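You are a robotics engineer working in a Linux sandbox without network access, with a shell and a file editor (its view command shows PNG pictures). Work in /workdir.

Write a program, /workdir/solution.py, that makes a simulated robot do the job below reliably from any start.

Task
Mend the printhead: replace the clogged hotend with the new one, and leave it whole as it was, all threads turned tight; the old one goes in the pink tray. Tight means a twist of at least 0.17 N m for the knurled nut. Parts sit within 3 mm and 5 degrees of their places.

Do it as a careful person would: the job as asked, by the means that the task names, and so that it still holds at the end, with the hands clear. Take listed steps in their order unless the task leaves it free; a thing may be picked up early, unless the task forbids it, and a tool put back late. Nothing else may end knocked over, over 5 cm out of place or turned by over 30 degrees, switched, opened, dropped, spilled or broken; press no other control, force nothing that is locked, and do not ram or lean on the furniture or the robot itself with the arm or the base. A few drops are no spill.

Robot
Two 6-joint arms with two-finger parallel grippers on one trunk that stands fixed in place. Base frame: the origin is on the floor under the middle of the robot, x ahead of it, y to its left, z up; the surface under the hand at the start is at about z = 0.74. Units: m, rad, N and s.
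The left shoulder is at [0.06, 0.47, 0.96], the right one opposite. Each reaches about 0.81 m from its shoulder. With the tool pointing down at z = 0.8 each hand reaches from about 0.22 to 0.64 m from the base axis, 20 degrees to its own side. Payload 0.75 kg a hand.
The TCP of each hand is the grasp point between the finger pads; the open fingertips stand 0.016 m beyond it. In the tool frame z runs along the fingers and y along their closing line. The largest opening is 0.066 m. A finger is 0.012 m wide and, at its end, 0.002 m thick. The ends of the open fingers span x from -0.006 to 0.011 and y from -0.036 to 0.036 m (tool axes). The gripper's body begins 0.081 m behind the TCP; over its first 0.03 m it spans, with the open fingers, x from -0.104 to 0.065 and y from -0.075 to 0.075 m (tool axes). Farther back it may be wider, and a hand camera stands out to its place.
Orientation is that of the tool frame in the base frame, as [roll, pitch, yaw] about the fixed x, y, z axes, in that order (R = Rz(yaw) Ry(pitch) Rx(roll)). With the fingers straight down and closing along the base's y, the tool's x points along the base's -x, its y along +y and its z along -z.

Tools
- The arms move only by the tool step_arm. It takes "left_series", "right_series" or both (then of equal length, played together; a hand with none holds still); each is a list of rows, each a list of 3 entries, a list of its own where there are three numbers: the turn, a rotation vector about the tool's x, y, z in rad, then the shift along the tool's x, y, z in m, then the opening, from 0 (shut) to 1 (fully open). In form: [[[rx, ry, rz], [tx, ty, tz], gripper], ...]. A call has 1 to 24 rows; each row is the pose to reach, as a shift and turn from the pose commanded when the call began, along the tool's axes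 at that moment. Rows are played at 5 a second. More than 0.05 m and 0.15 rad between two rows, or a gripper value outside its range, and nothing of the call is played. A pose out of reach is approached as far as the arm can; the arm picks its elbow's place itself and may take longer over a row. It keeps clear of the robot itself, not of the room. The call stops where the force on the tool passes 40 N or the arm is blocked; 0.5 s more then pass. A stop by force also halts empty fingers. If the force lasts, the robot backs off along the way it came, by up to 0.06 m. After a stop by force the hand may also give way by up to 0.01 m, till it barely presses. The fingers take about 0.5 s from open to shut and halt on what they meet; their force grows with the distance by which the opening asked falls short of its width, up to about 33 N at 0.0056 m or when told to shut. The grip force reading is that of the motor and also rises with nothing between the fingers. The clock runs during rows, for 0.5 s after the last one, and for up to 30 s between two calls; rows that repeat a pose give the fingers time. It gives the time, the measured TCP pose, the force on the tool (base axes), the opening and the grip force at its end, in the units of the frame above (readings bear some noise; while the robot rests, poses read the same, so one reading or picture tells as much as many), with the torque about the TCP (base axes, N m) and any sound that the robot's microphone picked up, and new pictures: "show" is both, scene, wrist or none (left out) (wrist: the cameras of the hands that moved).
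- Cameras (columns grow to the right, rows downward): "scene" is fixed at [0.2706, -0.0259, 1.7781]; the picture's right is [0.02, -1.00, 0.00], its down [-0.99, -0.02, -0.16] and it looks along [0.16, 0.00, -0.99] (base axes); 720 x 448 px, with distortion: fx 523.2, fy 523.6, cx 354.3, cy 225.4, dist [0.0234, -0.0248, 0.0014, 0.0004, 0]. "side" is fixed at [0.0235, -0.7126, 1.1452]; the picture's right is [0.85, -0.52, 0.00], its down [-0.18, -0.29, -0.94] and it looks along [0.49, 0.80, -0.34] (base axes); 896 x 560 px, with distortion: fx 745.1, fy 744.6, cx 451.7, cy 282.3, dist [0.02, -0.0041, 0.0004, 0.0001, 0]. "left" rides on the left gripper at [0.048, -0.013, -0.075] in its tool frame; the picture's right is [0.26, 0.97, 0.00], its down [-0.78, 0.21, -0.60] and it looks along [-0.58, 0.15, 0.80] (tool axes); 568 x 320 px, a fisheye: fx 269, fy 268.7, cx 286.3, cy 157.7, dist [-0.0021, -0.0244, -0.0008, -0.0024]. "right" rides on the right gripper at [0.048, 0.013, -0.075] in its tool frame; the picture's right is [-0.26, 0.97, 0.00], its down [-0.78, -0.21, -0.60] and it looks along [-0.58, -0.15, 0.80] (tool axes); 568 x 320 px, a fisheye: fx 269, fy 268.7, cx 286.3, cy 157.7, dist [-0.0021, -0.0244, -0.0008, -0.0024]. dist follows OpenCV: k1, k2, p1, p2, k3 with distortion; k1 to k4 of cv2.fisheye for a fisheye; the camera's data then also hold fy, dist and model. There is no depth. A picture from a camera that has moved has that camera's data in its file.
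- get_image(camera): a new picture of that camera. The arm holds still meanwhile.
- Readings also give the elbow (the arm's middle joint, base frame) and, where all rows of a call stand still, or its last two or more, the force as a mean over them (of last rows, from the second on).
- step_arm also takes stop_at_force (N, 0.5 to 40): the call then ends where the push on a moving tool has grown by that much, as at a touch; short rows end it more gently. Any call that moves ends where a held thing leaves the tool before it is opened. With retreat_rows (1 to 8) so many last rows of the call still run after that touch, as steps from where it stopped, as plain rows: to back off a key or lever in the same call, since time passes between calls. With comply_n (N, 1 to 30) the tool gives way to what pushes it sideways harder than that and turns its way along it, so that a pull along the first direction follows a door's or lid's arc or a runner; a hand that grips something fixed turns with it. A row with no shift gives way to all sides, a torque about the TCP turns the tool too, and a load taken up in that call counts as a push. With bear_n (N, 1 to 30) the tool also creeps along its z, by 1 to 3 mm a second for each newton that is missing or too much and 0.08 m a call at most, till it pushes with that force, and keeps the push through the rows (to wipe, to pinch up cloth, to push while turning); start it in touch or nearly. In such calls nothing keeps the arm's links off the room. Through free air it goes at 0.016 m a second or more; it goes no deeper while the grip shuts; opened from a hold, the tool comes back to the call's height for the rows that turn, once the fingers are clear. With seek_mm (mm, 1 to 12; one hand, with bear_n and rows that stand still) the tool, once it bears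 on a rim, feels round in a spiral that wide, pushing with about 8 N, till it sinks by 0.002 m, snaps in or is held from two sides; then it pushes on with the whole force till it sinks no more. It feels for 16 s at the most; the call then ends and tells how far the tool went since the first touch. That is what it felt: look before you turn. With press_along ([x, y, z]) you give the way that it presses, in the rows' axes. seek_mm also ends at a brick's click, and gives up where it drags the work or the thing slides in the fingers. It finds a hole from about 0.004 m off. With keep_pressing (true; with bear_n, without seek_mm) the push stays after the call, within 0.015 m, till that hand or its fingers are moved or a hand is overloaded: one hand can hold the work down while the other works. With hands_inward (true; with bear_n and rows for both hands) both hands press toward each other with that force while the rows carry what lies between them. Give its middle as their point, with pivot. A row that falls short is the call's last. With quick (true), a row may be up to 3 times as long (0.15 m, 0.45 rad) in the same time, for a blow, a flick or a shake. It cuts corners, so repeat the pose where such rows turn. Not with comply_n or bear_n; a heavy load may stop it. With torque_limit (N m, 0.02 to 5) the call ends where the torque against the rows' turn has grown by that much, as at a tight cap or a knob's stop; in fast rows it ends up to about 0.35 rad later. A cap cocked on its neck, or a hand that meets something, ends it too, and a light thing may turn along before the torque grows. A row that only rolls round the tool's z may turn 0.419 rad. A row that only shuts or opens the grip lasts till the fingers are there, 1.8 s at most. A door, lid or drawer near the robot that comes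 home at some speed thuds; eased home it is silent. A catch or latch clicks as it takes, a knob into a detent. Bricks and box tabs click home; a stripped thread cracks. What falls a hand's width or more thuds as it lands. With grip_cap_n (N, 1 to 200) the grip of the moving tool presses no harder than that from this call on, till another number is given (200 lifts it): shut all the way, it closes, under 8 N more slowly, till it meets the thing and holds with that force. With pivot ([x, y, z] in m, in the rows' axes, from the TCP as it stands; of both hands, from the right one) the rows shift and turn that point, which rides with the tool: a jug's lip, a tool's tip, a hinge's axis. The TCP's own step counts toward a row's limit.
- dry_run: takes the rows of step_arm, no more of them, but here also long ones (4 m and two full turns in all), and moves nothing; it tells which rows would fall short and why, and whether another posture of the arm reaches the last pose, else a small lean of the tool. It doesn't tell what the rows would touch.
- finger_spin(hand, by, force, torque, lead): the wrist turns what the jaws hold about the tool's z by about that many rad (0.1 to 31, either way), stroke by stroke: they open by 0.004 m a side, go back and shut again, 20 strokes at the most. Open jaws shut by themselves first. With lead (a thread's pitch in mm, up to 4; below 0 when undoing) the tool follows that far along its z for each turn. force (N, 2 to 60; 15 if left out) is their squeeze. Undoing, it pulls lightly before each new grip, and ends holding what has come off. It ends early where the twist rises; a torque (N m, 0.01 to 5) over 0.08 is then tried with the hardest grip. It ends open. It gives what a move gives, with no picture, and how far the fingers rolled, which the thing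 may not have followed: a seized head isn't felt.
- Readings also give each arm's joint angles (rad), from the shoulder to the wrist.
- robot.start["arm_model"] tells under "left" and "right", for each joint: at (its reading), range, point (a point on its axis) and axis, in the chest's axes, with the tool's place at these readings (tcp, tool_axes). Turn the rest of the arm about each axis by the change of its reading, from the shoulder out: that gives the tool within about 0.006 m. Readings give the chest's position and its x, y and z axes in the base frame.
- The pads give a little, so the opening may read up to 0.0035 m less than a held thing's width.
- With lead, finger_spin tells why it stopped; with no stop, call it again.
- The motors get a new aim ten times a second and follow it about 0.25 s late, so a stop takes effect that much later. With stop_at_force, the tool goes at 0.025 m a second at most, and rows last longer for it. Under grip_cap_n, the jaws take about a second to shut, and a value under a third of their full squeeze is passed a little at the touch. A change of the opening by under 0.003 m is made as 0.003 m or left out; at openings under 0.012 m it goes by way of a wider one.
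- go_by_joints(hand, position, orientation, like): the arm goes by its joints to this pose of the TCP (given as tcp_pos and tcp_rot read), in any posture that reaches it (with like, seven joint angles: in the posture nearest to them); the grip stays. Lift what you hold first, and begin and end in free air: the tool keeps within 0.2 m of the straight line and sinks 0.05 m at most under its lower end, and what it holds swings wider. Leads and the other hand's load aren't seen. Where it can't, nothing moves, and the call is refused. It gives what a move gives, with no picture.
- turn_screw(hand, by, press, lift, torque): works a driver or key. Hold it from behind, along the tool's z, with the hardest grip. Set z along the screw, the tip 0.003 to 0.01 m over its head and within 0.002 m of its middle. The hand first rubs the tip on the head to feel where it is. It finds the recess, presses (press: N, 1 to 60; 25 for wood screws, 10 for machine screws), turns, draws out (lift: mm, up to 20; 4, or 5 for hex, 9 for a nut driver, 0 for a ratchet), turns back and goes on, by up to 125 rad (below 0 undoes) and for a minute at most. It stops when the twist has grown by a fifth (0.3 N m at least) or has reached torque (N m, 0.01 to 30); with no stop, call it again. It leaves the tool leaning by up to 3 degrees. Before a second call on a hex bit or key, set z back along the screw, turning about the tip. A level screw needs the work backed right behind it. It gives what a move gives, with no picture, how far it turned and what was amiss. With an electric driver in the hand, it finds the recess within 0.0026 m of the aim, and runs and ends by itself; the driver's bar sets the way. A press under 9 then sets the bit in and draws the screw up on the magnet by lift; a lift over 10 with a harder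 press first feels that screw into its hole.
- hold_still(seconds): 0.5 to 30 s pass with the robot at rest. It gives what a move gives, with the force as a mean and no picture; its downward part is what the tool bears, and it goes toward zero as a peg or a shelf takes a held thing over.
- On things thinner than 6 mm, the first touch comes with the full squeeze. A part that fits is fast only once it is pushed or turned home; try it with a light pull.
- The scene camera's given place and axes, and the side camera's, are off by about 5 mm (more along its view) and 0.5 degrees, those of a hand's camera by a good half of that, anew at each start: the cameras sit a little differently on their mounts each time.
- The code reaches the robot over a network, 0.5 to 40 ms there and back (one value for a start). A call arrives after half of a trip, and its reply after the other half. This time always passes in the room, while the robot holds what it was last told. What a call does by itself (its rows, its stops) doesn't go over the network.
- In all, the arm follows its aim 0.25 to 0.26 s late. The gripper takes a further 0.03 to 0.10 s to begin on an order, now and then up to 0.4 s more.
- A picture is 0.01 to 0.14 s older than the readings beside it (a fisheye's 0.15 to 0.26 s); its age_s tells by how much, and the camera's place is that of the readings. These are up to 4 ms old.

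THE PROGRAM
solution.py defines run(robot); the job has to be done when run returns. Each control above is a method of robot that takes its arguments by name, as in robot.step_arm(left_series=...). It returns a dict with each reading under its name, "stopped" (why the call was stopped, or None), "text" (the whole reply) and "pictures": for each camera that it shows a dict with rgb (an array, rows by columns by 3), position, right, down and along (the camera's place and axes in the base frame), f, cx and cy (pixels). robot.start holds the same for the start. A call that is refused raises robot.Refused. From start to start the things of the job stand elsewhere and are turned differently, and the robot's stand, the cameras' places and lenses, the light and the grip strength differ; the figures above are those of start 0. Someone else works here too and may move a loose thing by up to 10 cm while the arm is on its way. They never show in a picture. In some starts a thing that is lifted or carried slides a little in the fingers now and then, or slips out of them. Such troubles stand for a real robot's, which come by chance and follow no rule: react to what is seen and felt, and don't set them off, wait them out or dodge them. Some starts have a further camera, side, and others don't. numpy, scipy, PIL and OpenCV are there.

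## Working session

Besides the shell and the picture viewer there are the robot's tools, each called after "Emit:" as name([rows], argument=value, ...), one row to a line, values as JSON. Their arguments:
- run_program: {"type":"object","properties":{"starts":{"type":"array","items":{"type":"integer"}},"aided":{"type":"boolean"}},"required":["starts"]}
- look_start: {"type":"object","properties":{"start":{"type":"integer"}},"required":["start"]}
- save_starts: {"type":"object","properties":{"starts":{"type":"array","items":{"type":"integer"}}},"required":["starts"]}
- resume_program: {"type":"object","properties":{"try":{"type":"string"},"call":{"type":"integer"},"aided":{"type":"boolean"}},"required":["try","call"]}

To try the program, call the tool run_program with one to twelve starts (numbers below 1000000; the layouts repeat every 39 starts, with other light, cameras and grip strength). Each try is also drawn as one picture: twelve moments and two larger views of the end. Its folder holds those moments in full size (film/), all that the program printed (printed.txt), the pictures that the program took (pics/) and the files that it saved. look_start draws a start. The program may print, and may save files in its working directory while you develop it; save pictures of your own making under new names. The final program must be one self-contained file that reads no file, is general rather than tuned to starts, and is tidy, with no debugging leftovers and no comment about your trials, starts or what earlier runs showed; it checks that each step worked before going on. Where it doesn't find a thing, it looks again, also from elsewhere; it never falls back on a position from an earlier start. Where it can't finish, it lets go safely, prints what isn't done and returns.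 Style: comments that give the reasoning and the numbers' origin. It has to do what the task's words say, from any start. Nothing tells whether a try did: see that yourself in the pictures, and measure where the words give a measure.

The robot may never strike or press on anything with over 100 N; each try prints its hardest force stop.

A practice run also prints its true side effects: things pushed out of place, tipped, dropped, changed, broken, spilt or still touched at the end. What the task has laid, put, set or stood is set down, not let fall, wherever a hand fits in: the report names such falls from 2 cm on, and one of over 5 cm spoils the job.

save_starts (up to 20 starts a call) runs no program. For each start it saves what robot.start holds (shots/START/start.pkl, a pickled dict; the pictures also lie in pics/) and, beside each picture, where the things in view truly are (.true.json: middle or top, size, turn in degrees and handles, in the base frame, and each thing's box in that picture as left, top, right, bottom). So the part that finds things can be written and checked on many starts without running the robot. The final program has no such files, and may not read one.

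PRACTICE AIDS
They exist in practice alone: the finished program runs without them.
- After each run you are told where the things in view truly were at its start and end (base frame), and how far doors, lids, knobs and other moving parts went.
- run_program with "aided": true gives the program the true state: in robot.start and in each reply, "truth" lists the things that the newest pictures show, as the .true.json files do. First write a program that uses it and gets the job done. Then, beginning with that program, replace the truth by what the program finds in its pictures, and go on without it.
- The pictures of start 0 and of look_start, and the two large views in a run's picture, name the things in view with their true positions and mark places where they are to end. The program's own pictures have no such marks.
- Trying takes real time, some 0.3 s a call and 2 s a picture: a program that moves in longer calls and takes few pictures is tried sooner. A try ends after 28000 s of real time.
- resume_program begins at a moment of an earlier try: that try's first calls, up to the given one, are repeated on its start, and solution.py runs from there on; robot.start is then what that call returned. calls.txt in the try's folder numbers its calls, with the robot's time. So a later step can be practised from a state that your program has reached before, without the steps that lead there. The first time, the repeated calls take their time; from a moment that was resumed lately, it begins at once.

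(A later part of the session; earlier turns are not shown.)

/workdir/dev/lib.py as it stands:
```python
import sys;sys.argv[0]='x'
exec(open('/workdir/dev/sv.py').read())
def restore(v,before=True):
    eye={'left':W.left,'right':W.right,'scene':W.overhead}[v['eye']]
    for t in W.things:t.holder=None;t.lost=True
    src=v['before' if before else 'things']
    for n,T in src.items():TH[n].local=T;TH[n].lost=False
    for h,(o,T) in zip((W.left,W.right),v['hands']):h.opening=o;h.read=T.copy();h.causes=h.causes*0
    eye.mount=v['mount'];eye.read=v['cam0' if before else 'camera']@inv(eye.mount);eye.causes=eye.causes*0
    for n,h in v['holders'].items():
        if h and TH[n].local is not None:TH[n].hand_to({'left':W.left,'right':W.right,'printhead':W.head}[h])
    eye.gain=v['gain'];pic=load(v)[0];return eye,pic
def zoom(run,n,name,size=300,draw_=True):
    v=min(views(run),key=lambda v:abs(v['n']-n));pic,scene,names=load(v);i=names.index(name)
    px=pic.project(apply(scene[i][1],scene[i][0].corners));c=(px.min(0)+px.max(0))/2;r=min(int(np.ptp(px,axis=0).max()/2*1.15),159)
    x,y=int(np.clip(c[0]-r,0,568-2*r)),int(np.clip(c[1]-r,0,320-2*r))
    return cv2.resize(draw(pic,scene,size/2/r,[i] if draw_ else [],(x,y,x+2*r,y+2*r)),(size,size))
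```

```bash
cd /workdir; sed -n 340,660p dev/world.py
```

```text
        return [t for t in self.things if not t.lost and not (t.holder is self.head and self.head.lost)]

    def scene(self, eye, things):
        view = inv(eye.camera)
        hands = [(finger_shape(round(h.opening, 1)), view @ h.T) for h in (self.left, self.right)]
        return [(t.shape, view @ t.T) for t in things] + hands

    def picture(self, eye):
        """A new picture, with its brightness and colour cast evened out on the bare board."""
        pic = eye.picture()
        px = np.mgrid[10:pic.w:12, 10:pic.h:12].reshape(2, -1).T
        px = px[pic.inside(px)]
        bare = (cast(self.scene(eye, self.placed()), pic.rays(px))[1] == GREY_BLUE).all(1)
        seen = pic.colours(px[None])[0][bare]
        seen = seen[(norm(unit(seen + 1) - unit(np.array(GREY_BLUE)), axis=1) < .09) & (seen[:, 1] > 85)]
        if len(seen) > 25:
            eye.gain = GREY_BLUE / np.median(seen, 0)
        pic.smooth *= eye.gain.astype(np.float32)
        return pic

    def fit(self, eye, pic, doubts, camera=True):
        """Fit things, each within its doubt, to a picture, and the camera's pose with them."""
        things, view = self.placed(), inv(eye.camera)
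        cov = eye.cov * camera
        tracked, motions = {}, []
        for thing, doubt in doubts.items():
            F = view @ thing.middle()
            spread = doubt[0] ** 2 + (doubt[5] * thing.shape.radius / 2) ** 2
            if thing.holder is not eye:
                spread += cov[0, 0] + cov[3, 3] * norm((eye.T - thing.middle())[:3, 3]) ** 2
            tracked[things.index(thing)] = 4 * np.sqrt(spread) * pic.f[0] / norm(F[:3, 3])
            motions.append(([i for i, t in enumerate(things) if thing in (t, t.holder)], F, np.diag(doubt ** 2)))
        motions.append(([i for i, t in enumerate(things) if t.holder is not eye], view @ pose(eye.T[:3, 3]), cov))
        return Fit(pic, self.scene(eye, things), tracked, motions)

    def fit_looks(self, eye, pic, doubts, wanted):
        """A fit, with each of the wanted things in the look that suits the picture best."""
        best = self.fit(eye, pic, doubts)
        for i, thing in enumerate(doubts):
            for look in [look for look in thing.looks if look is not thing.shape]:
                if thing in wanted and best.share[i] < .7 and len(thing.looks) > 1:
                    before, thing.shape = thing.shape, look
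                    fit = self.fit(eye, pic, doubts)
                    best, thing.shape = (fit, look) if fit.share[i] > best.share[i] + .05 else (best, before)
        return best

    def observe(self, eye, pic, doubts, wanted=()):
        """Update the camera, and the things of which enough edges are there; gives those things."""
        fit, belief = self.fit_looks(eye, pic, doubts, wanted), (eye.causes, eye.spread)
        # A right fit finds some three in four edges, a wrong one a third. Then things are farther
        # off than was thought: try with more doubt, and from where the colours fall into place.
        for by_colours in (False, True):
            poor = fit.whole < .58 or any(share < .5 for t, share in zip(doubts, fit.share) if t in wanted)
            if poor and eye is not self.overhead:
                eye.blur(loose(5, .03))
                if by_colours:
                    self.line_up(eye, pic)
                other = self.fit(eye, pic, {t: doubt * (4 if t in wanted else 1) for t, doubt in doubts.items()})
                # A fit that gains the head but loses the board only shows that the head has been moved.
                i = list(doubts).index(self.board)
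                if other.merit > 1.08 * fit.merit + 15 and (fit.share[i] < .6 or fit.count[i] < 150 or other.share[i] > .25):
                    fit, belief = other, (eye.causes, eye.spread)
        eye.causes, eye.spread = belief
        seen = [t for t, share, count in zip(doubts, fit.share, fit.count) if share >= .42 and count >= 25]
        for thing, step in zip(doubts, fit.steps):
            if thing in seen:
                thing.move(step)
        if any(t.holder is not eye for t in seen):
            about = pose(eye.T[:3, 3])
            eye.learn(about @ inv(untwist(fit.steps[-1])) @ inv(about) @ eye.T, fit.cov)
        for thing in wanted:
            if thing in seen:
                self.look_closer(eye, pic, thing)
        return seen

    def hue_agrees(self, eye, pic, thing):
        """Whether the picture shows at least a quarter of the thing's hue where that is strong."""
        things = self.placed()
        px = pic.project(apply(inv(eye.camera) @ thing.T, thing.shape.corners))
        px = np.mgrid[0:1:16j, 0:1:16j].reshape(2, -1).T * np.ptp(px, axis=0) + px.min(0)
        px = px[pic.inside(px)]
        if not len(px):
            return False
        _, colour, index = cast(self.scene(eye, things), pic.rays(px))
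        colours = pic.colours(px[None])
        want, seen = tint(np.nan_to_num(colour)[None])[0, :, :2], tint(colours)[0]
        telling = norm(want, axis=1) > .5
        if thing is self.cover:
            # Over the board's label, white is no sign of it.
            telling = (cast(self.scene(eye, [self.board]), pic.rays(px))[1] != WHITE).any(1)
        telling &= index == things.index(thing)
        if telling.sum() < 6:
            return False
        shown = np.sum(seen[:, :2] * want, 1)[telling] / np.sum(want ** 2, 1)[telling]
        if thing is self.cover:
            # Its faint hue lies between the board's (0) and that of the palest wood (2), unless glare bleaches it.
            bleached = (seen[:, 2] > .3) | (colours[0] > 245 * eye.gain).all(1)
            return np.mean(((shown > .4) | bleached[telling]) & (shown < 1.7)) > .45
        return np.median(shown) > .25

    def look_closer(self, eye, pic, thing):
        """Tell a fitted pose from those with nearly the same edges."""
        if thing.period and thing.shape in thing.looks:
            self.count_slots(eye, pic, thing)
        elif thing in self.nuts and thing.holder is None and eye is not self.overhead:
            self.see_way_up(eye, pic, thing)

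    def see_way_up(self, eye, pic, nut):
        """A nut's top is smooth, but upside down the boss's edge glints in that place.

        Along a radius, the slope of the log brightness varies by 0.08 at most on the top, and else by 0.14 or more.
        """
        over = pose((0, 0, 15), (np.pi, 0, 0))
        T = nut.T @ over if tilt_of(nut.T) > np.pi / 2 else nut.T
        X = apply(inv(eye.camera) @ T, [np.c_[ring(0, 0, r, 24), np.full(24, 15)] for r in np.arange(5, 9.6, .5)])
        depth = cast(self.scene(eye, [t for t in self.placed() if t is not nut]), unit(X.reshape(-1, 3)))[0]
        shown = ((depth.reshape(X.shape[:2]) > norm(X, axis=2) - 2) & pic.inside(pic.project(X))).all(0)
        if tilt_of(T) < rad(30) and shown.mean() > .7:
            slope = np.diff(np.log(pic.colours(pic.project(X[:, shown])).mean(2) + 10), axis=0)
            before, nut.T = nut.T, T @ over if np.ptp(slope, axis=0).mean() > .11 else T
            note('rough', np.ptp(slope, axis=0).mean())
            if before[2, 2] * nut.T[2, 2] < 0:
                nut.move(self.fit(eye, pic, {nut: nut.doubt(3)}, False).steps[0])

    def count_slots(self, eye, pic, thing):
        """A fit may have locked on to the next slot or fin: move on while that leaves fewer edges unfound."""
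        def share(T):
            scene, index = self.scene(eye, self.placed()), self.placed().index(thing)
            scene[index] = thing.shape, inv(eye.camera) @ T
            weight = Edges(pic, scene, index).search(scene[index][1], 2)[1]
            return np.sum(weight > .2) / (len(weight) + 20)
        for _ in range(3):
            poses = [thing.T @ pose(np.multiply(thing.period, k)) for k in (0, -1, 1)]
            best = np.argmax([share(T) + .015 * (T is poses[0]) for T in poses])
            if not best:
                return
            note('slot', thing.name, best)
            thing.T = poses[best]
            thing.move(self.fit(eye, pic, {thing: thing.doubt(1)}, False).steps[0])

    def line_up(self, eye, pic):
        """Shift and turn the camera's pose till the colours about the head fall roughly where the picture has them."""
        at = self.head.T[:3, 3]
        px = np.mgrid[4:pic.w:7, 4:pic.h:7].reshape(2, -1).T
        rays, scene = pic.rays(px[pic.inside(px)]), self.scene(eye, [t for t in self.placed() if t.holder is not eye])
        depth, colour, _ = cast(scene[:-2], rays)
        X = apply(eye.camera, rays * np.minimum(depth, 9999)[:, None])
        near = norm(X - at, axis=1) < 125
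        if near.sum() < 50:
            return
        X, want = X[near], tint(colour[near][None])
        hidden = np.zeros((pic.h, pic.w), np.uint8)
        shape, T = scene[-2 if eye is self.left else -1]
        for solid in shape.solids:
            if apply(T, solid.corners)[:, 2].min() > -30:
                cv2.fillConvexPoly(hidden, cv2.convexHull(pic.project(apply(T, solid.corners)).astype(np.int32)), 1)
        moves = [pose(at) @ flat(x, y, 0, rad(a)) @ pose(-at) for x, y, a in product(range(-44, 45, 4), range(-44, 45, 4), (-6, -2, 2, 6))]
        camera = eye.camera
        px = np.array([pic.project(apply(inv(D @ camera), X)) for D in moves])
        valid = pic.inside(px) & (cv2.remap(hidden, *px.astype(np.float32).transpose(2, 0, 1), cv2.INTER_NEAREST) == 0)
        wrong = np.minimum(np.sum((tint(pic.colours(px)) - want) ** 2, 2), .5)
        eye.assume(moves[np.argmin((np.sum(wrong * valid, 1) + 5) / (valid.sum(1) + 10))] @ eye.T)

    def guesses(self, eye, pic, thing, look, rest, near, radius, floor):
        """Likely poses of a thing in its rest pose `rest` about a place, by its colours as seen from above."""
        riders = [t for t in self.things if t.holder is thing]
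        model = [(look, rest)] + [(t.shape, rest @ t.local) for t in riders]
        middle = apply(rest, thing.shape.centre)
        cell = max(thing.shape.radius / 30, radius / 170, 1.)
        n = int(thing.shape.radius / cell) + 5
        above = pose((middle[0], middle[1], 1500), (np.pi, 0, 0))
        grid = np.mgrid[-n:n + 1, -n:n + 1].T.reshape(-1, 2) * (cell, -cell)
        rays = unit(np.c_[grid, np.full(len(grid), 1500.)])
        depth, colour, _ = cast([(s, inv(above) @ T) for s, T in model], rays)
        solid = np.isfinite(depth).reshape(2 * n + 1, -1)
        height = np.where(solid, (1500 - depth * rays[:, 2]).reshape(solid.shape), 0)
        colour = np.where(solid[..., None], colour.reshape(solid.shape + (3,)), GREY_BLUE)
        # The cover's faces range from bright to shaded, so it is told by its faint hue.
        stress = np.array((2, 2, .3) if thing is self.cover else 1)
        pattern = softened(stress * tint(cv2.GaussianBlur(colour.astype(np.float32), (0, 0), 1.5)))
        level = np.where(cv2.dilate(solid.astype(np.uint8), np.ones((9, 9))), np.round(height / 22), -1)

        m = int(radius / cell) + n
        xy = np.mgrid[-m:m + 1, -m:m + 1].T * cell + near[:2]
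        known = self.scene(eye, [t for t in self.placed() if t is not thing and t not in riders])
        yaws = np.arange(0, 1 if thing in self.nuts and rest is thing.rests[0][0] else 360, 15)
        misfit = np.zeros((len(yaws),) + xy.shape[:2], np.float32)
        for layer in (level == k for k in np.unique(level[level >= 0])):
            # The picture, drawn on the level of this layer. Known things count as bare board where
            # they hide that level, or look as they should.
            X = apply(inv(eye.camera), np.dstack([xy, np.full(xy.shape[:2], BOARD_TOP + floor + height[layer].mean())]))
            px, coarse = pic.project(X), X[1::3, 1::3]
            depth, behind, _ = cast(known, unit(coarse.reshape(-1, 3)))
            usual = tint(np.where(np.isfinite(behind), behind, GREY_BLUE).reshape(coarse.shape))
            hides = depth.reshape(coarse.shape[:2]) < norm(coarse, axis=2)
            # In a bright picture, the table has the cover's hue.
            hides |= (behind == WOOD).all(1).reshape(hides.shape) & (thing is self.cover)
            usual = cv2.resize(np.dstack([usual, hides]), X.shape[:2], interpolation=cv2.INTER_NEAREST)
            seen = tint(cv2.GaussianBlur(pic.colours(px), (0, 0), 1.2))
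            blind = (usual[..., 3] > 0) | ~pic.inside(px) | (norm(seen - usual[..., :3], axis=2) < .5 * norm(usual[..., :3], axis=2))
            # The hand and the head cast soft shadows: take the board's local brightness out.
            bare, shade = ~blind & (norm(seen[..., :2], axis=2) < .25), 0
            for bound in (.8, .2, .12):
                weight = (bare & (np.abs(seen[..., 2] - shade) < bound)).astype(np.float32)
                sums = cv2.GaussianBlur(np.dstack([weight * seen[..., 2], weight]).astype(np.float32), (0, 0), 10 / cell)
                shade = sums[..., 0] / (sums[..., 1] + .01)
            seen[..., 2] -= shade
            seen = softened(stress * seen) * ~blind[..., None]
            seen = np.dstack([-2 * seen, np.sum(seen ** 2, 2)]).astype(np.float32)
            kernels = (np.dstack([pattern, np.ones(solid.shape)]) * layer[..., None]).astype(np.float32)
            for i, yaw in enumerate(yaws):
                turned = cv2.warpAffine(kernels, cv2.getRotationMatrix2D((n, n), -float(yaw), 1), solid.shape)
                misfit[i] += sum(cv2.filter2D(seen[..., c], -1, turned[..., c]) for c in range(4))
        # 0 for a perfect match, 1 for the bare board.
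        misfit = 1 + misfit / np.sum(pattern ** 2)
        allowed = norm(xy - near[:2], axis=2) < radius
        if not self.board.lost:
            # On the head, or on and about the board; the leaflet behind it shows the parts too.
            ground, size = (self.head, (75, 85)) if floor else (self.board, (370, 140) if thing is self.cover else (420, 190))
            allowed &= (np.abs(apply(inv(ground.T), np.dstack([xy, xy[..., 0] * 0]))[..., :2]) < size).all(2)
        misfit[:, ~allowed] = 9
        # A heatsink looks lighter or darker than the board, as one sees between its fins or not.
        # So the colours tell where a hotend is, but every turn about that place has to be tried.
        # For the others, it is the places about the best one.
        slack, most, apart = (.7, 24, np.inf) if thing in (self.old, self.new) else (.25, 16 if thing is self.cover else 5, 14)
        found, bound = [], misfit.min() + slack * (misfit.min() < .9)
        while misfit.min() < bound and len(found) < most:
            i, row, column = np.unravel_index(misfit.argmin(), misfit.shape)
            found.append(flat(*xy[row, column], BOARD_TOP + floor, rad(yaws[i])) @ flat(*-middle[:2]) @ rest)
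            misfit[i, norm(xy - xy[row, column], axis=2) < apart] = 9
        return found

    def match(self, eye, pic, thing, look, T, doubt):
        """Fit a thing from a guess, and judge the outcome."""
        thing.shape, thing.T = look, T
        fit = self.fit(eye, pic, {thing: doubt}, False)
        thing.move(fit.steps[0])
        valid = fit.count[0] >= 25 and self.hue_agrees(eye, pic, thing)
        # That it has turned over takes more evidence.
        share = fit.share[0] * (1 if tilt_of(thing.T) < rad(40) else .85)
        if thing.seat is not None and eye is not self.overhead:
            # A pose that cuts into other things is likely to have borrowed their edges.
            X = apply(thing.T, thing.shape.points[::5])
            share *= .8 if self.head.distance(X).min() < -6 else 1
            valid &= all(np.mean(t.distance(X) < 1) < .5 for t in self.placed() if t.seat is not None and t is not thing)
        return Match(min(fit.count[0], 300) * share ** 2 * valid, share, look, thing.T)

    def leaning_match(self, eye, pic, thing, level):
        """The best match of a part that may lean on something, starting from its best level matches."""
        match, free = partial(self.match, eye, pic, thing), np.array([4, 4, 4, .15, .15, .12])
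        found = best_of(match(m.look, m.T, free) for m in level)
        about = pose(apply(found.T, thing.shape.centre))
        leans = [about @ pose((0, 0, 3), np.r_[axis, 0]) @ inv(about) for axis in ring(0, 0, .3, 6)]
        found = best_of([found] + [match(found.look, D @ found.T, free) for D in leans])
        sunk = BOARD_TOP - apply(found.T, thing.shape.corners)[:, 2].min()
        if sunk > 1:
            sight = (found.T - eye.camera)[:3, 3]
            found = match(found.look, pose(sight / sight[2] * sunk) @ found.T, free * (.3, .3, 0, .2, .2, .2))
        # The new hotend often comes lying askew. Any other part has to fit clearly better that way, and
        # far better if there is nothing to lean on, or if it is a nut, whose outline says little of its tilt.
        X = apply(found.T, thing.shape.points[::2])
        propped = any((t.distance(X[X[:, 2] > BOARD_TOP + 5]) < 4.5).any() for t in self.placed() if t is not thing)
        odds = .9 if thing is self.new else 1.2 if propped and thing not in self.nuts else 2.2
        return found._replace(merit=found.merit / odds)

    def search(self, eye, pic, thing, near, radius, share=.45):
        """Find a lost thing that lies somewhere about a place: guess by colours, decide by edges."""
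        before, close = thing.T, thing.seat is not None and eye is not self.overhead
        match = partial(self.match, eye, pic, thing)
        guises = [(look, rest) for rest, looks in thing.rests for look in looks]
        thing.lost, seats, floors = False, [], [0]
        if close and norm(near[:2] - self.head.T[:2, 3]) < 110:
            # It may have fallen back onto its guides, or onto the head's block or the parts on it.
            seats = [self.head.T @ raised(thing.seat, z) for z in np.linspace(0, thing.entry, 3)]
            floors = [0, 8, 28, 48]
        starts = [(look, T @ rest) for (look, rest), T in product(guises, seats)]
        for (look, rest), floor in product(guises, floors):
            starts += [(look, T) for T in self.guesses(eye, pic, thing, look, rest, near, radius, floor)]
        doubt = lying(max(4, thing.shape.radius / 9) if close else 10, .12)
        level = sorted((match(*start, doubt) for start in starts), key=lambda m: -m.merit)[:4]
        result = best_of(level + ([self.leaning_match(eye, pic, thing, level)] if close and level else []))
        if thing is self.cover and abs(result.T[2, 2]) < .5:
            # On its side, its long edges fit just as well with the legs on the wrong side of them.
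            result = best_of([result, match(result.look, result.T @ pose((0, 0, 73.5), (0, np.pi, 0)), doubt)])
        # One picture tells little of the distance, so a part that fits nearly as well on its guides is there.
        guided = best_of(match(look, T, np.array([.6, .6, 1.5, 0, 0, .02])) for look, T in product(thing.looks, seats))
        if guided.merit > .8 * result.merit and guided.share >= share:
            result = guided
        if not result.merit or result.share < share:
            thing.T, thing.lost = before, True
            return False
        thing.shape, thing.T = result.look, result.T
        self.look_closer(eye, pic, thing)
        # What looks the same from both ends is taken to have turned the least.
        if thing in (self.cover, self.duct, self.bar, *self.nuts) and abs(yaw_of(inv(before) @ thing.T)) > np.pi / 2:
            thing.T = thing.T @ flat(0, 0, 0, np.pi) if tilt_of(thing.T) < 1 else thing.T
        note('found', thing.name, result.share, result is guided, twist(inv(self.board.T) @ thing.T))
        return True

    def clearance(self, T, opening, obstacles):
        """The least gap between a gripper at T and obstacles, given as (shape, pose)."""
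        gaps = []
        for shape in (finger_shape(opening), GRIPPER_BODY):
            corners = apply(T, shape.corners)
            # The leaflet stands behind the board, 45 mm or more from its edge.
            gaps.append(195 - apply(inv(self.board.T), corners)[:, 1].max())
            # The robot keeps off its own base plate, which lies before the table's edge.
            gaps.append((corners[:, ::2] - (190, 830)).max(1).min())
            for other, place in obstacles:
                gaps.append(other.distance(apply(inv(place), corners)).min())
                gaps.append(shape.distance(apply(inv(T) @ place, other.points[::3])).min())
        return min(gaps)

    def obstacles(self, *but):
        return [(t.shape, t.T) for t in self.placed() if t not in but]
```

```bash
cd /workdir; cat dev/t11.py; cat dev/par; cat dev/dbg.py; dev/build; grep -n "found\|!!" runs/043_start528/log.txt | cut -c1-200
```

```text
# search for a thing in recorded views, compared with the truth
import sys;args=sys.argv[1:]
exec(open('/workdir/dev/lib.py').read())
k=np.array([1,1,1,57.3,57.3,57.3]);np.set_printoptions(precision=0)
note=lambda *a:None
TN={'cover':'head cover','left nut':'knurled nut','right nut':'knurled nut'};ims=[]
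for r,n,name in eval(args[0])[int(args[1])::2]:
    v=min(views(r),key=lambda v:abs(v['n']-n));eye,pic=restore(v,False);th=TH[name]
    tr=[t for t in v['truth'] if t['name']==TN.get(name,name)];tr=max(tr,key=lambda t:(t['tilt'],t['centre'][1]));c=np.array(tr['centre'])*1e3
    if name not in v['things']:th.T=flat(*c[:2],749)
    th.lose();t=time.time();ok=W.search(eye,pic,th,c+(20,-20,0),150 if eye is not W.overhead else 400,.45 if eye is not W.overhead else .25)
    f=W.fit(eye,pic,{th:lying(1,.01)},False) if ok else None
    print(r,v['n'],v['eye'],name,ok,'off',th.middle()[:3,3]-c,'tilt %.0f/%d'%(deg(tilt_of(th.T)),tr['tilt']),f and '%.2f/%d'%(f.share[0],f.count[0]),'%.0fs'%(time.time()-t))
    sc=W.scene(eye,W.placed());im=draw(pic,sc,1,[W.placed().index(th)] if ok else []);cv2.putText(im,str(v['n']),(2,14),0,.5,(0,255,255),1);ims.append(cv2.resize(im,(568,320)))
pickle.dump(ims,open('/tmp/im%s.pkl'%args[1],'wb'))
#!/bin/sh
# run a test script on both halves: par script "first arg" [more]
s=$1; a=$2; shift; shift
(OMP_NUM_THREADS=1 OPENBLAS_NUM_THREADS=1 python3 /workdir/dev/$s "$a" 0 "$@" > /tmp/a.txt 2>&1 & OMP_NUM_THREADS=1 OPENBLAS_NUM_THREADS=1 python3 /workdir/dev/$s "$a" 1 "$@" > /tmp/b.txt 2>&1; wait); cat /tmp/a.txt /tmp/b.txt


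# ---- development wrapper
import pickle, traceback, sys, glob, time, zlib
np.set_printoptions(precision=1, suppress=True, linewidth=200)
class Rec:
    def __init__(s, robot):
        s.r = robot; s.start = robot.start; s.Refused = robot.Refused; s.n = 0; s.truth = None
    def __getattr__(s, name):
        if name.startswith('__'): raise AttributeError(name)
        def f(**k):
            d = getattr(s.r, name)(**k); s.n += 1
            if name == 'get_image': s.truth = d.get('truth'); s.pic = d['pictures']
            else: s.t = d['t']
            ex = [l for l in d['text'].split('\n') if not l.startswith(('left_', 'right_', 't:', 'chest', 'left joints', 'right joints', 'taken'))]
            if ex and name != 'get_image': print('   [%d]' % s.n, ' | '.join(ex))
            return d
        return f
ROB = None; VIEWS = []
import builtins
LOG = []
def print(*a, **k):
    LOG.append(' '.join(str(x) for x in a))
    with open('log.txt', 'a') as f: f.write(LOG[-1] + '\n')
def note(*a):
    print('  %d' % ROB.n, *[('%.2f' % x if isinstance(x, (float, np.floating)) else x * ([1, 1, 1, 57.3, 57.3, 57.3] if len(x) == 6 and np.abs(x[3:]).max() < 3.2 and not (x is a[-1] and a[0] in ('down', 'over')) and not (x is a[-2] and a[0] == 'over') else 1) if isinstance(x, np.ndarray) else x) for x in a])
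_fit = World.fit
def fit(s, eye, pic, doubts, camera=True):
    f = _fit(s, eye, pic, doubts, camera); k = [1, 1, 1, 57.3, 57.3, 57.3]
    if camera:
        print('    %d %s' % (ROB.n, eye.name[0]), *['%s %.2f/%d%s' % (SHORT[t.name], sh, n, ' %s' % (x * k) if norm(x * k) > 1.5 else '') for t, sh, n, x in zip(doubts, f.share, f.count, f.steps) if n or doubts[t][0] not in (.7, 2, 1.5, 0)], '| cam %.1f %.1f w %.2f m %.0f' % (norm(f.steps[-1][:3]), 57.3 * norm(f.steps[-1][3:]), f.whole, f.merit))
    return f
SHORT = {'board': 'brd', 'tray': 'tray', 'printhead': 'head', 'new hotend': 'new', 'clogged hotend': 'old', 'cover': 'cov', 'fan duct': 'duct', 'clamp bar': 'bar', 'left nut': 'nL', 'right nut': 'nR'}
World.fit = fit
_pic = World.picture
def picture(s, eye):
    flush(s)
    pic = _pic(s, eye); s._last = (ROB.n, eye, ROB.pic[eye.name], eye.gain.copy(), eye.read.copy(), {t.name: t.T for t in s.placed()}, eye.camera)
    return pic
def flush(s):
    l = s.__dict__.pop('_last', None)
    if l:
        n, eye, d, gain, read, before, cam0 = l; d = dict(d); d['rgb'] = cv2.imencode('.jpg', d['rgb'], [1, 93])[1]
        VIEWS.append(dict(n=n, eye=eye.name, pic=d, gain=gain, camera=eye.camera, things={t.name: t.T for t in s.placed()}, before=before, cam0=cam0,
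                          hands=[(h.opening, h.T) for h in (s.left, s.right)], truth=ROB.truth, mount=eye.mount, cov=eye.cov, read=read, q=getattr(eye, 'q', None), holders={t.name: getattr(t.holder, 'name', None) for t in s.placed()}))
World.picture = picture
_rows = Arm.play_rows
def play_rows(s, rows, **k):
    flush(JOB); return _rows(s, rows, **k)
Arm.play_rows = play_rows
_settle = Hand.settle
def settle(s, T, within, at=(0, 0, TIP), **k):
    n = ROB.n; m = s.miss(T, at); _settle(s, T, within, at, **k)
    if ROB.n > n: note('settle', ROB.n - n, m, s.miss(T, at))
Hand.settle = settle
def freeze(job):
    ids = {id(o): k for k, o in [('L', job.left), ('R', job.right), ('O', job.overhead)] + [(t.name, t) for t in job.things]}
    ok = (np.ndarray, list, float, int, bool, type(None), dict, np.floating, np.bool_)
    fz = lambda o, keys=None: {k: ('ref', ids[id(v)]) if id(v) in ids else v for k, v in o.__dict__.items() if (id(v) in ids or isinstance(v, ok)) and (keys is None or k in keys) and k not in ('_last', 'things', 'parts', 'nuts')}
    return dict(job=fz(job), **{k: fz(o) for k, o in [('L', job.left), ('R', job.right), ('O', job.overhead)]}, **{t.name: fz(t, STATE) for t in job.things})
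STATE = ('holder', 'local', 'lost')
def thaw(job, st):
    obj = dict(job=job, L=job.left, R=job.right, O=job.overhead, **{t.name: t for t in job.things})
    for k, d in st.items():
        for a, v in d.items(): setattr(obj[k], a, obj[v[1]] if isinstance(v, tuple) else v)
def compare(job):
    if not ROB.truth: return
    b = [t for t in ROB.truth if t['name'] == 'printhead']
    if not b: return
    H = flat(*np.array(b[0]['centre'][:2]) * 1e3, 749, rad(b[0]['yaw'])) @ flat(0, -5)
    items = ['%s %s %.0f/%.0f' % (t['name'], apply(inv(H), np.array(t['centre']) * 1e3), t['yaw'] - b[0]['yaw'], t['tilt']) for t in ROB.truth if 'centre' in t and t['name'] not in ('printhead', 'print head leaflet')]
    print('   truth', '; '.join(i for i in items if i not in SAID)); SAID.update(items)
SAID = set()
def run(robot):
    global ROB, JOB
    ROB = Rec(robot); first = 0
    if RESUME:
        ROB.n, first, st, ROB.start = pickle.load(open('/workdir/runs/%03d_start%d/state%02d.pkl' % RESUME, 'rb'))
    JOB = job = Job(ROB)
    if RESUME: thaw(job, st)
    start = {k: v for k, v in ROB.start.items()}
    try:
        if EXPERIMENT: return EXPERIMENT(job)
        for i, (what, step) in list(enumerate(job.steps()))[first:]:
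            flush(job); pickle.dump((ROB.n, i, freeze(job), start), open('state%02d.pkl' % i, 'wb'))
            print('== %d call %d t %.0f cpu %.0f: %s' % (i, ROB.n, getattr(ROB, 't', 0) if 't' in ROB.__dict__ else 0, time.process_time(), what))
            (job.attempt(step) if hasattr(job, 'attempt') else step()); compare(job)
            if i == LAST: flush(job); pickle.dump((ROB.n, i + 1, freeze(job), start), open("state%02d.pkl" % (i + 1), "wb")); break
        print('== finished call %d t %.0f cpu %.0f' % (ROB.n, ROB.t, time.process_time()))
    except Exception:
        print(traceback.format_exc())
        if hasattr(job, 'give_up'): job.give_up()
    finally:
        flush(job); pickle.dump(VIEWS, open('views.pkl', 'wb')); builtins.print((['-'] + [l for l in LOG if l.startswith('== ')])[-1], '|', LOG[-1][-200:] if not LOG[-1].startswith('==') else '', '| troubles', sum('!!' in l for l in LOG))
VERBOSE = True; RESUME = None; LAST = 99; EXPERIMENT = None
4:  3 found printhead 0.77 0 [413.3  20.7  -0.   -0.   -0.  -89.7]
6:  4 found tray 0.86 0 [269.1 -77.4   0.    0.    0.   -0.5]
7:  4 found new hotend 0.60 1 [-191.5  -70.1    0.     0.    -0.    55.6]
12:  9 found new hotend 0.69 0 [-195.5  -84.5    6.7   -3.1    3.8   78.8]
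184:  346 found clamp bar 0.86 0 [-260.7 -118.4    3.1    2.5   -5.3   -4.9]
186:  350 found clamp bar 0.80 0 [-261.  -119.5    5.2   19.1    2.    -3.9]
191:  357 !! the left arm was stopped: stopped in row 1 (left hand): the force on the tool passed its limit at 48 N (the readings are from after the stop); the commanded pose is now the measured one 
```

```bash
cd /workdir; cat dev/geom.py dev/track.py
```

```text
from collections import namedtuple
from contextlib import suppress
from functools import lru_cache, partial
from itertools import product

import cv2
import numpy as np
from scipy.linalg import block_diag
from scipy.spatial.transform import Rotation as Rot

inv = np.linalg.inv
norm = np.linalg.norm
rad, deg = np.radians, np.degrees


def pose(p=(0, 0, 0), rv=(0, 0, 0)):
    """4x4 pose from a place and a rotation vector."""
    T = np.eye(4)
    T[:3, :3] = Rot.from_rotvec(rv).as_matrix()
    T[:3, 3] = p
    return T


def flat(x, y, z=0., yaw=0.):
    return pose((x, y, z), (0, 0, yaw))


def twist(T):
    """Shift and rotation vector of a pose as six numbers."""
    return np.r_[T[:3, 3], Rot.from_matrix(T[:3, :3]).as_rotvec()]


def untwist(x):
    return pose(x[:3], x[3:])


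def apply(T, X):
    return np.asarray(X, float) @ T[:3, :3].T + T[:3, 3]


def yaw_of(T):
    return np.arctan2(T[1, 0] - T[0, 1], T[0, 0] + T[1, 1])


def tilt_of(T):
    return np.arccos(np.clip(T[2, 2], -1, 1))


def lean_of(T):
    """A tool's angle from pointing straight down."""
    return np.pi - tilt_of(T)


def raised(T, height):
    return pose((0, 0, height)) @ T


def unit(v):
    return v / np.maximum(norm(v, axis=-1, keepdims=True), 1e-12)


def shortest_turn(a, b):
    """The pose that turns the unit vector a into b."""
    return pose(rv=unit(np.cross(a, b)) * np.arccos(np.clip(np.dot(a, b), -1, 1)))


class Picture:
    """A camera picture with its lens, and its read pose in the base frame (mm)."""

    def __init__(self, d):
        self.rgb = np.asarray(d['rgb'])
        self.h, self.w = self.rgb.shape[:2]
        self.f = np.array([d['f'], d.get('fy', d['f'])])
        self.c = np.array([d['cx'], d['cy']])
        self.k = np.r_[d.get('dist', ()), np.zeros(5)][:5]
        self.fisheye = d.get('model') == 'fisheye'
        self.read = pose(np.array(d['position']) * 1000)
        self.read[:3, :3] = Rot.from_matrix(np.array([d['right'], d['down'], d['along']]).T).as_matrix()
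        self.smooth = cv2.GaussianBlur(self.rgb.astype(np.float32), (0, 0), 0.7)

    def project(self, X):
        k = self.k
        if self.fisheye:
            r = np.maximum(np.hypot(X[..., 0], X[..., 1]), 1e-9)
            a = np.minimum(np.arctan2(r, X[..., 2]), 1.5)
            s = a * a
            xy = X[..., :2] * (a * (1 + s * (k[0] + s * (k[1] + s * (k[2] + s * k[3])))) / r)[..., None]
        else:
            z = np.maximum(X[..., 2], 1e-6)
            x, y = np.clip(X[..., 0] / z, -1.3, 1.3), np.clip(X[..., 1] / z, -1.3, 1.3)
            s = x * x + y * y
            g = 1 + s * (k[0] + s * (k[1] + s * k[4]))
            xy = np.stack([x * g + 2 * k[2] * x * y + k[3] * (s + 2 * x * x),
                           y * g + 2 * k[3] * x * y + k[2] * (s + 2 * y * y)], -1)
        return xy * self.f + self.c

    def rays(self, px):
        """Unit rays (camera axes) through pixels."""
        px = np.asarray(px, float)
        xy = (px - self.c) / self.f
        k = self.k
        if self.fisheye:
            r = np.maximum(norm(xy, axis=-1), 1e-9)
            a = r.copy()
            for _ in range(8):
                s = np.minimum(a, 1.35) ** 2
                a = r / (1 + s * (k[0] + s * (k[1] + s * (k[2] + s * k[3]))))
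            return np.concatenate([xy * (np.sin(a) / r)[..., None], np.cos(a)[..., None]], -1)
        X = np.concatenate([xy, np.ones(xy.shape[:-1] + (1,))], -1)
        for _ in range(5):
            X[..., :2] += (px - self.project(X)) / self.f
        return unit(X)

    def inside(self, px, margin=3):
        ok = (px[..., 0] > margin) & (px[..., 0] < self.w - 1 - margin)
        ok &= (px[..., 1] > margin) & (px[..., 1] < self.h - 1 - margin)
        # The fisheye's picture circle darkens from about 1 rad off its axis.
        return ok & (norm((px - self.c) / self.f, axis=-1) < 1.0) if self.fisheye else ok

    def colours(self, px):
        """Colours at an (n, m, 2) array of pixels."""
        px = px.astype(np.float32)
        return cv2.remap(self.smooth, px[..., 0], px[..., 1], cv2.INTER_LINEAR, borderMode=cv2.BORDER_REPLICATE)


class Solid:
    """A convex prism: a polygon (counter-clockwise) drawn out from z0 to z1, then placed."""

    def __init__(self, polygon, z0, z1, colour, place=None, top=None, edges=True):
        low = np.c_[polygon, np.full(len(polygon), z0)]
        high = np.c_[polygon if top is None else top, np.full(len(low), z1)]
        if place is not None:
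            low, high = apply(place, low), apply(place, high)
        low1, high1 = np.roll(low, -1, 0), np.roll(high, -1, 0)
        side = unit(np.cross(low1 - low, high - low))
        up = np.tile((np.eye(4) if place is None else place)[:3, 2], (len(low), 1))
        self.normals = np.vstack([side, up[:1], -up[:1]])
        self.offsets = np.sum(self.normals * np.vstack([low, high[:1], low[:1]]), 1)
        self.colour = colour
        self.corners = np.vstack([low, high])
        # An edge: its ends and the normals of the two faces that meet in it.
        self.edges = np.stack([np.vstack([low, high, low]), np.vstack([low1, high1, high]),
                               np.vstack([side, side, side]), np.vstack([-up, up, np.roll(side, 1, 0)])], 1)
        if not edges:
            self.edges = self.edges[:0]


def rect(x0, x1, y0, y1, r=0.):
    if not r:
        return np.array([(x0, y0), (x1, y0), (x1, y1), (x0, y1)], float)
    centres = [(x1 - r, y1 - r), (x0 + r, y1 - r), (x0 + r, y0 + r), (x1 - r, y0 + r)]
    return np.array([(x + r * np.cos(a), y + r * np.sin(a))
                     for i, (x, y) in enumerate(centres) for a in rad(90 * i + np.array([0, 30, 60, 90]))])


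def ring(x, y, r, n=12):
    a = (np.arange(n) + .5) * 2 * np.pi / n
    return np.c_[x + r * np.cos(a), y + r * np.sin(a)] if n > 16 else np.c_[
        x + r * (1 + 3.3 / n ** 2) * np.cos(a), y + r * (1 + 3.3 / n ** 2) * np.sin(a)]


def box(x0, x1, y0, y1, z0, z1, colour, r=0., **more):
    return Solid(rect(x0, x1, y0, y1, r), z0, z1, colour, **more)


def rod(x, y, r, z0, z1, colour, n=12, **more):
    return Solid(ring(x, y, r, n), z0, z1, colour, **more)


class Shape:
    """A rigid thing made of solids, with points strewn along its edges."""

    def __init__(self, solids, spacing=1.5, counts=None):
        self.solids = solids
        self.normals = np.vstack([s.normals for s in solids]).astype(np.float32)
        self.offsets = np.concatenate([s.offsets for s in solids]).astype(np.float32)
        self.first = np.cumsum([0] + [len(s.offsets) for s in solids])[:-1]
        self.colours = np.array([s.colour for s in solids], float)
        self.corners = np.vstack([s.corners for s in solids])
        self.centre = (self.corners.max(0) + self.corners.min(0)) / 2
        self.radius = norm(self.corners - self.centre, axis=1).max()
        edges = np.vstack([s.edges for s in solids])
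        length = norm(edges[:, 1] - edges[:, 0], axis=1)
        self.counts = np.round(length / spacing + .2).astype(int) if counts is None else counts
        share = np.concatenate([(np.arange(n) + .5) / max(n, 1) for n in self.counts] + [[]])
        self.owner = np.repeat(np.repeat(np.arange(len(solids)), [len(s.edges) for s in solids]), self.counts)
        edges = np.repeat(edges, self.counts, 0)
        self.points = edges[:, 0] + share[:, None] * (edges[:, 1] - edges[:, 0])
        self.tangents = unit(edges[:, 1] - edges[:, 0])
        self.faces = edges[:, 2:]

    def distance(self, X):
        """About how far each point (shape's frame) lies outside the shape; below 0 inside."""
        return np.maximum.reduceat(X @ self.normals.T - self.offsets, self.first, axis=1).min(1)

    def cast(self, T, rays):
        """Distance along each camera ray to the shape at pose T (camera axes), and the solid hit."""
        origin = inv(T)[:3, 3]
        rays = rays @ T[:3, :3]
        dist, which = np.full(len(rays), np.inf), np.zeros(len(rays), int)
        to = self.centre - origin
        near = np.flatnonzero(to @ to - (rays @ to) ** 2 < self.radius ** 2)
        gap = (self.offsets - self.normals @ origin).astype(np.float32)[:, None]
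        for i in range(0, len(near), 1000):
            k = near[i:i + 1000]
            slope = self.normals @ rays[k].T.astype(np.float32) + np.float32(1e-12)
            t = gap / slope
            enter = np.maximum.reduceat(np.where(slope < 0, t, np.float32(-1e9)), self.first)
            leave = np.minimum.reduceat(np.where(slope > 0, t, np.float32(1e9)), self.first)
            enter[(enter > leave) | (enter < 0)] = np.inf
            dist[k], which[k] = enter.min(0), enter.argmin(0)
        return dist, which


def cast(scene, rays):
    """First hit of camera rays in a scene, a list of (shape, pose): distance, colour, scene index."""
    dist, colour, index = np.full(len(rays), np.inf), np.full((len(rays), 3), np.nan), np.full(len(rays), -1)
    for i, (shape, T) in enumerate(scene):
        d, which = shape.cast(T, rays)
        closer = d < dist
        dist[closer], colour[closer], index[closer] = d[closer], shape.colours[which[closer]], i
    return dist, colour, index


class Edges:
    """The edge points of one thing of a scene that the picture should show, and how they look."""

    def __init__(self, pic, scene, index, most=900):
        shape, T = scene[index]
        self.pic, self.shape = pic, shape
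        X = apply(T, shape.points)
        front = np.einsum('nfk,nk->nf', shape.faces @ T[:3, :3].T, X) < 0
        px = pic.project(X)
        # Only outlines count: one face seen, the other turned away; or the rim of a thin marking.
        k = np.flatnonzero((front[:, 0] != front[:, 1]) | (front.all(1) & (np.sum(shape.faces[:, 0] * shape.faces[:, 1], 1) < .5)))
        k = k[pic.inside(px[k]) & (X[k, 2] > 5)]
        if len(k) > 3 * most:
            k = k[np.linspace(0, len(k) - 1, 3 * most).astype(int)]
        k = k[cast(scene, unit(X[k]))[0] > norm(X[k], axis=1) - .8]
        along = unit(pic.project(X[k] + .2 * shape.tangents[k] @ T[:3, :3].T) - px[k])
        across = np.c_[-along[:, 1], along[:, 0]]
        _, a, ia = cast(scene, pic.rays(px[k] - 1.5 * across))
        _, b, ib = cast(scene, pic.rays(px[k] + 1.5 * across))
        own = shape.colours[shape.owner[k]]
        ok = (norm(np.nan_to_num(b - a), axis=1) > 28) & ((ia == index) & (a == own).all(1) | (ib == index) & (b == own).all(1))
        self.k, self.across, self.before, self.after = k[ok], across[ok], a[ok], b[ok]
        self.X = shape.points[self.k]

    def search(self, T, reach):
        """Look across each edge for its step in colour; gives the pixels found and their weights."""
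        px = self.pic.project(apply(T, self.X))
        if not len(px):
            return px, np.zeros(0)
        steps = np.arange(-reach - 2.5, reach + 2.6, .5)
        along = np.c_[self.across[:, 1], -self.across[:, 0]]
        line = px[:, None] + steps[None, :, None] * self.across[:, None]
        seen = np.sqrt(sum(self.pic.colours(line + s * along[:, None]) for s in (-1, 0, 1)) / 3 + 10)
        want = np.sqrt(self.after + 10) - np.sqrt(self.before + 10)
        step = seen[:, 4:] - seen[:, :-4]
        score = np.einsum('nsc,nc->ns', step, unit(want))
        # Both sides have to be of about the right hue, however bright the light on them is.
        hue = unit(seen)
        wrong = (norm(hue[:, :-8] - unit(np.sqrt(self.before + 10))[:, None], axis=2)
                 + norm(hue[:, 8:] - unit(np.sqrt(self.after + 10))[:, None], axis=2))
        mid = score[:, 2:-2]
        peak = (mid >= score[:, 1:-3]) & (mid > score[:, 3:-1])
        offset = steps[4:-4]
        merit = np.minimum(mid, .5 * norm(want, axis=1)[:, None]) * peak * np.exp(-(wrong / .17) ** 2 / 2)
        best = (merit * np.exp(-(offset / (.8 * reach + 1)) ** 2 / 2)).argmax(1)
        rows = np.arange(len(best))
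        a, b, c = (score[rows, best + i] for i in (1, 2, 3))
        shift = offset[best] + .5 * np.clip((a - c) / (2 * np.minimum(a + c - 2 * b, -1e-6)), -.5, .5)
        weight = np.clip((merit[rows, best] - .2) / .6, 0, 1)
        # Among fins or slots, the next one looks the same: such an edge says little till the reach is short.
        rival = (merit * (np.abs(offset - shift[:, None]) > 2)).max(1) > .7 * merit[rows, best]
        return px + shift[:, None] * self.across, weight * np.where(rival, .25, 1)


class Fit:
    """Moves the things of a scene until the edges of the tracked ones lie on the picture's.

    A motion is (the indices that it moves, its frame in the camera's axes, its covariance); they are
    applied in their order. Holds each motion's size (`steps`), the covariance left of the last one, and
    for each tracked thing how many of its edge points were found, and which share of them that is.
    """

    def __init__(self, pic, scene, tracked, motions):
        """`tracked` maps scene indices to the pixels by which each may be off at first."""
        cov = block_diag(*[m[2] for m in motions])
        x, now, drift = np.zeros(len(cov)), scene, np.inf
        for longest in [r for r in (18, 12, 8) if r < max(tracked.values())] + [5, 3, 2, 2]:
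            if drift > 1.5:
                edges, drawn = [Edges(pic, now, i) for i in tracked], now
                sizes = [len(e.X) for e in edges]
                owner = np.repeat(list(tracked), sizes)
                across = np.vstack([e.across for e in edges])

            def points(placed):
                return np.vstack([apply(placed[i][1], e.X) for i, e in zip(tracked, edges)])
            reach = np.minimum(longest, np.maximum(np.round(list(tracked.values())), 5))
            found, weight = map(np.concatenate, zip(*[e.search(now[i][1], r) for i, e, r in zip(tracked, edges, reach)]))
            for scale in np.maximum(np.outer((.6, .35, .2), np.repeat(reach, sizes)), .6):
                X = points(now)
                px = pic.project(X)
                slope = np.stack([np.sum((pic.project(X + .05 * e) - px) * across, 1) for e in np.eye(3)], 1) / .05
                J = np.hstack([np.hstack([slope @ F[:3, :3], np.cross(X - F[:3, 3], slope) @ F[:3, :3]])
                               * np.isin(owner, members)[:, None] for members, F, _ in motions])
                miss = np.sum((found - px) * across, 1)
                # Neighbouring points share their errors, so each counts as if it were off by 1.5 px.
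                w = weight / (1 + (miss / scale) ** 2) ** 2 / np.maximum(1.5, scale) ** 2
                blend = inv(np.eye(len(x)) + cov @ J.T @ (J * w[:, None]))
                x = x + blend @ (cov @ J.T @ (w * miss) - x)
                now = list(scene)
                for (members, F, _), step in zip(motions, x.reshape(-1, 6)):
                    for i in members:
                        now[i] = (now[i][0], F @ untwist(step) @ inv(F) @ now[i][1])
            drift = np.percentile(np.r_[0, norm(pic.project(points(now)) - pic.project(points(drawn)), axis=1)], 90)
        good = (weight > .2) & (np.abs(miss) < 1.2)
        self.scene, self.steps, self.cov = now, x.reshape(-1, 6), (blend @ cov)[-6:, -6:]
        self.count = np.array([np.sum(good & (owner == i)) for i in tracked])
        self.share = self.count / np.maximum(sizes, 1)
        self.whole = good.sum() / (len(good) + 20)
        self.merit = self.share @ np.minimum(self.count, 200)
```

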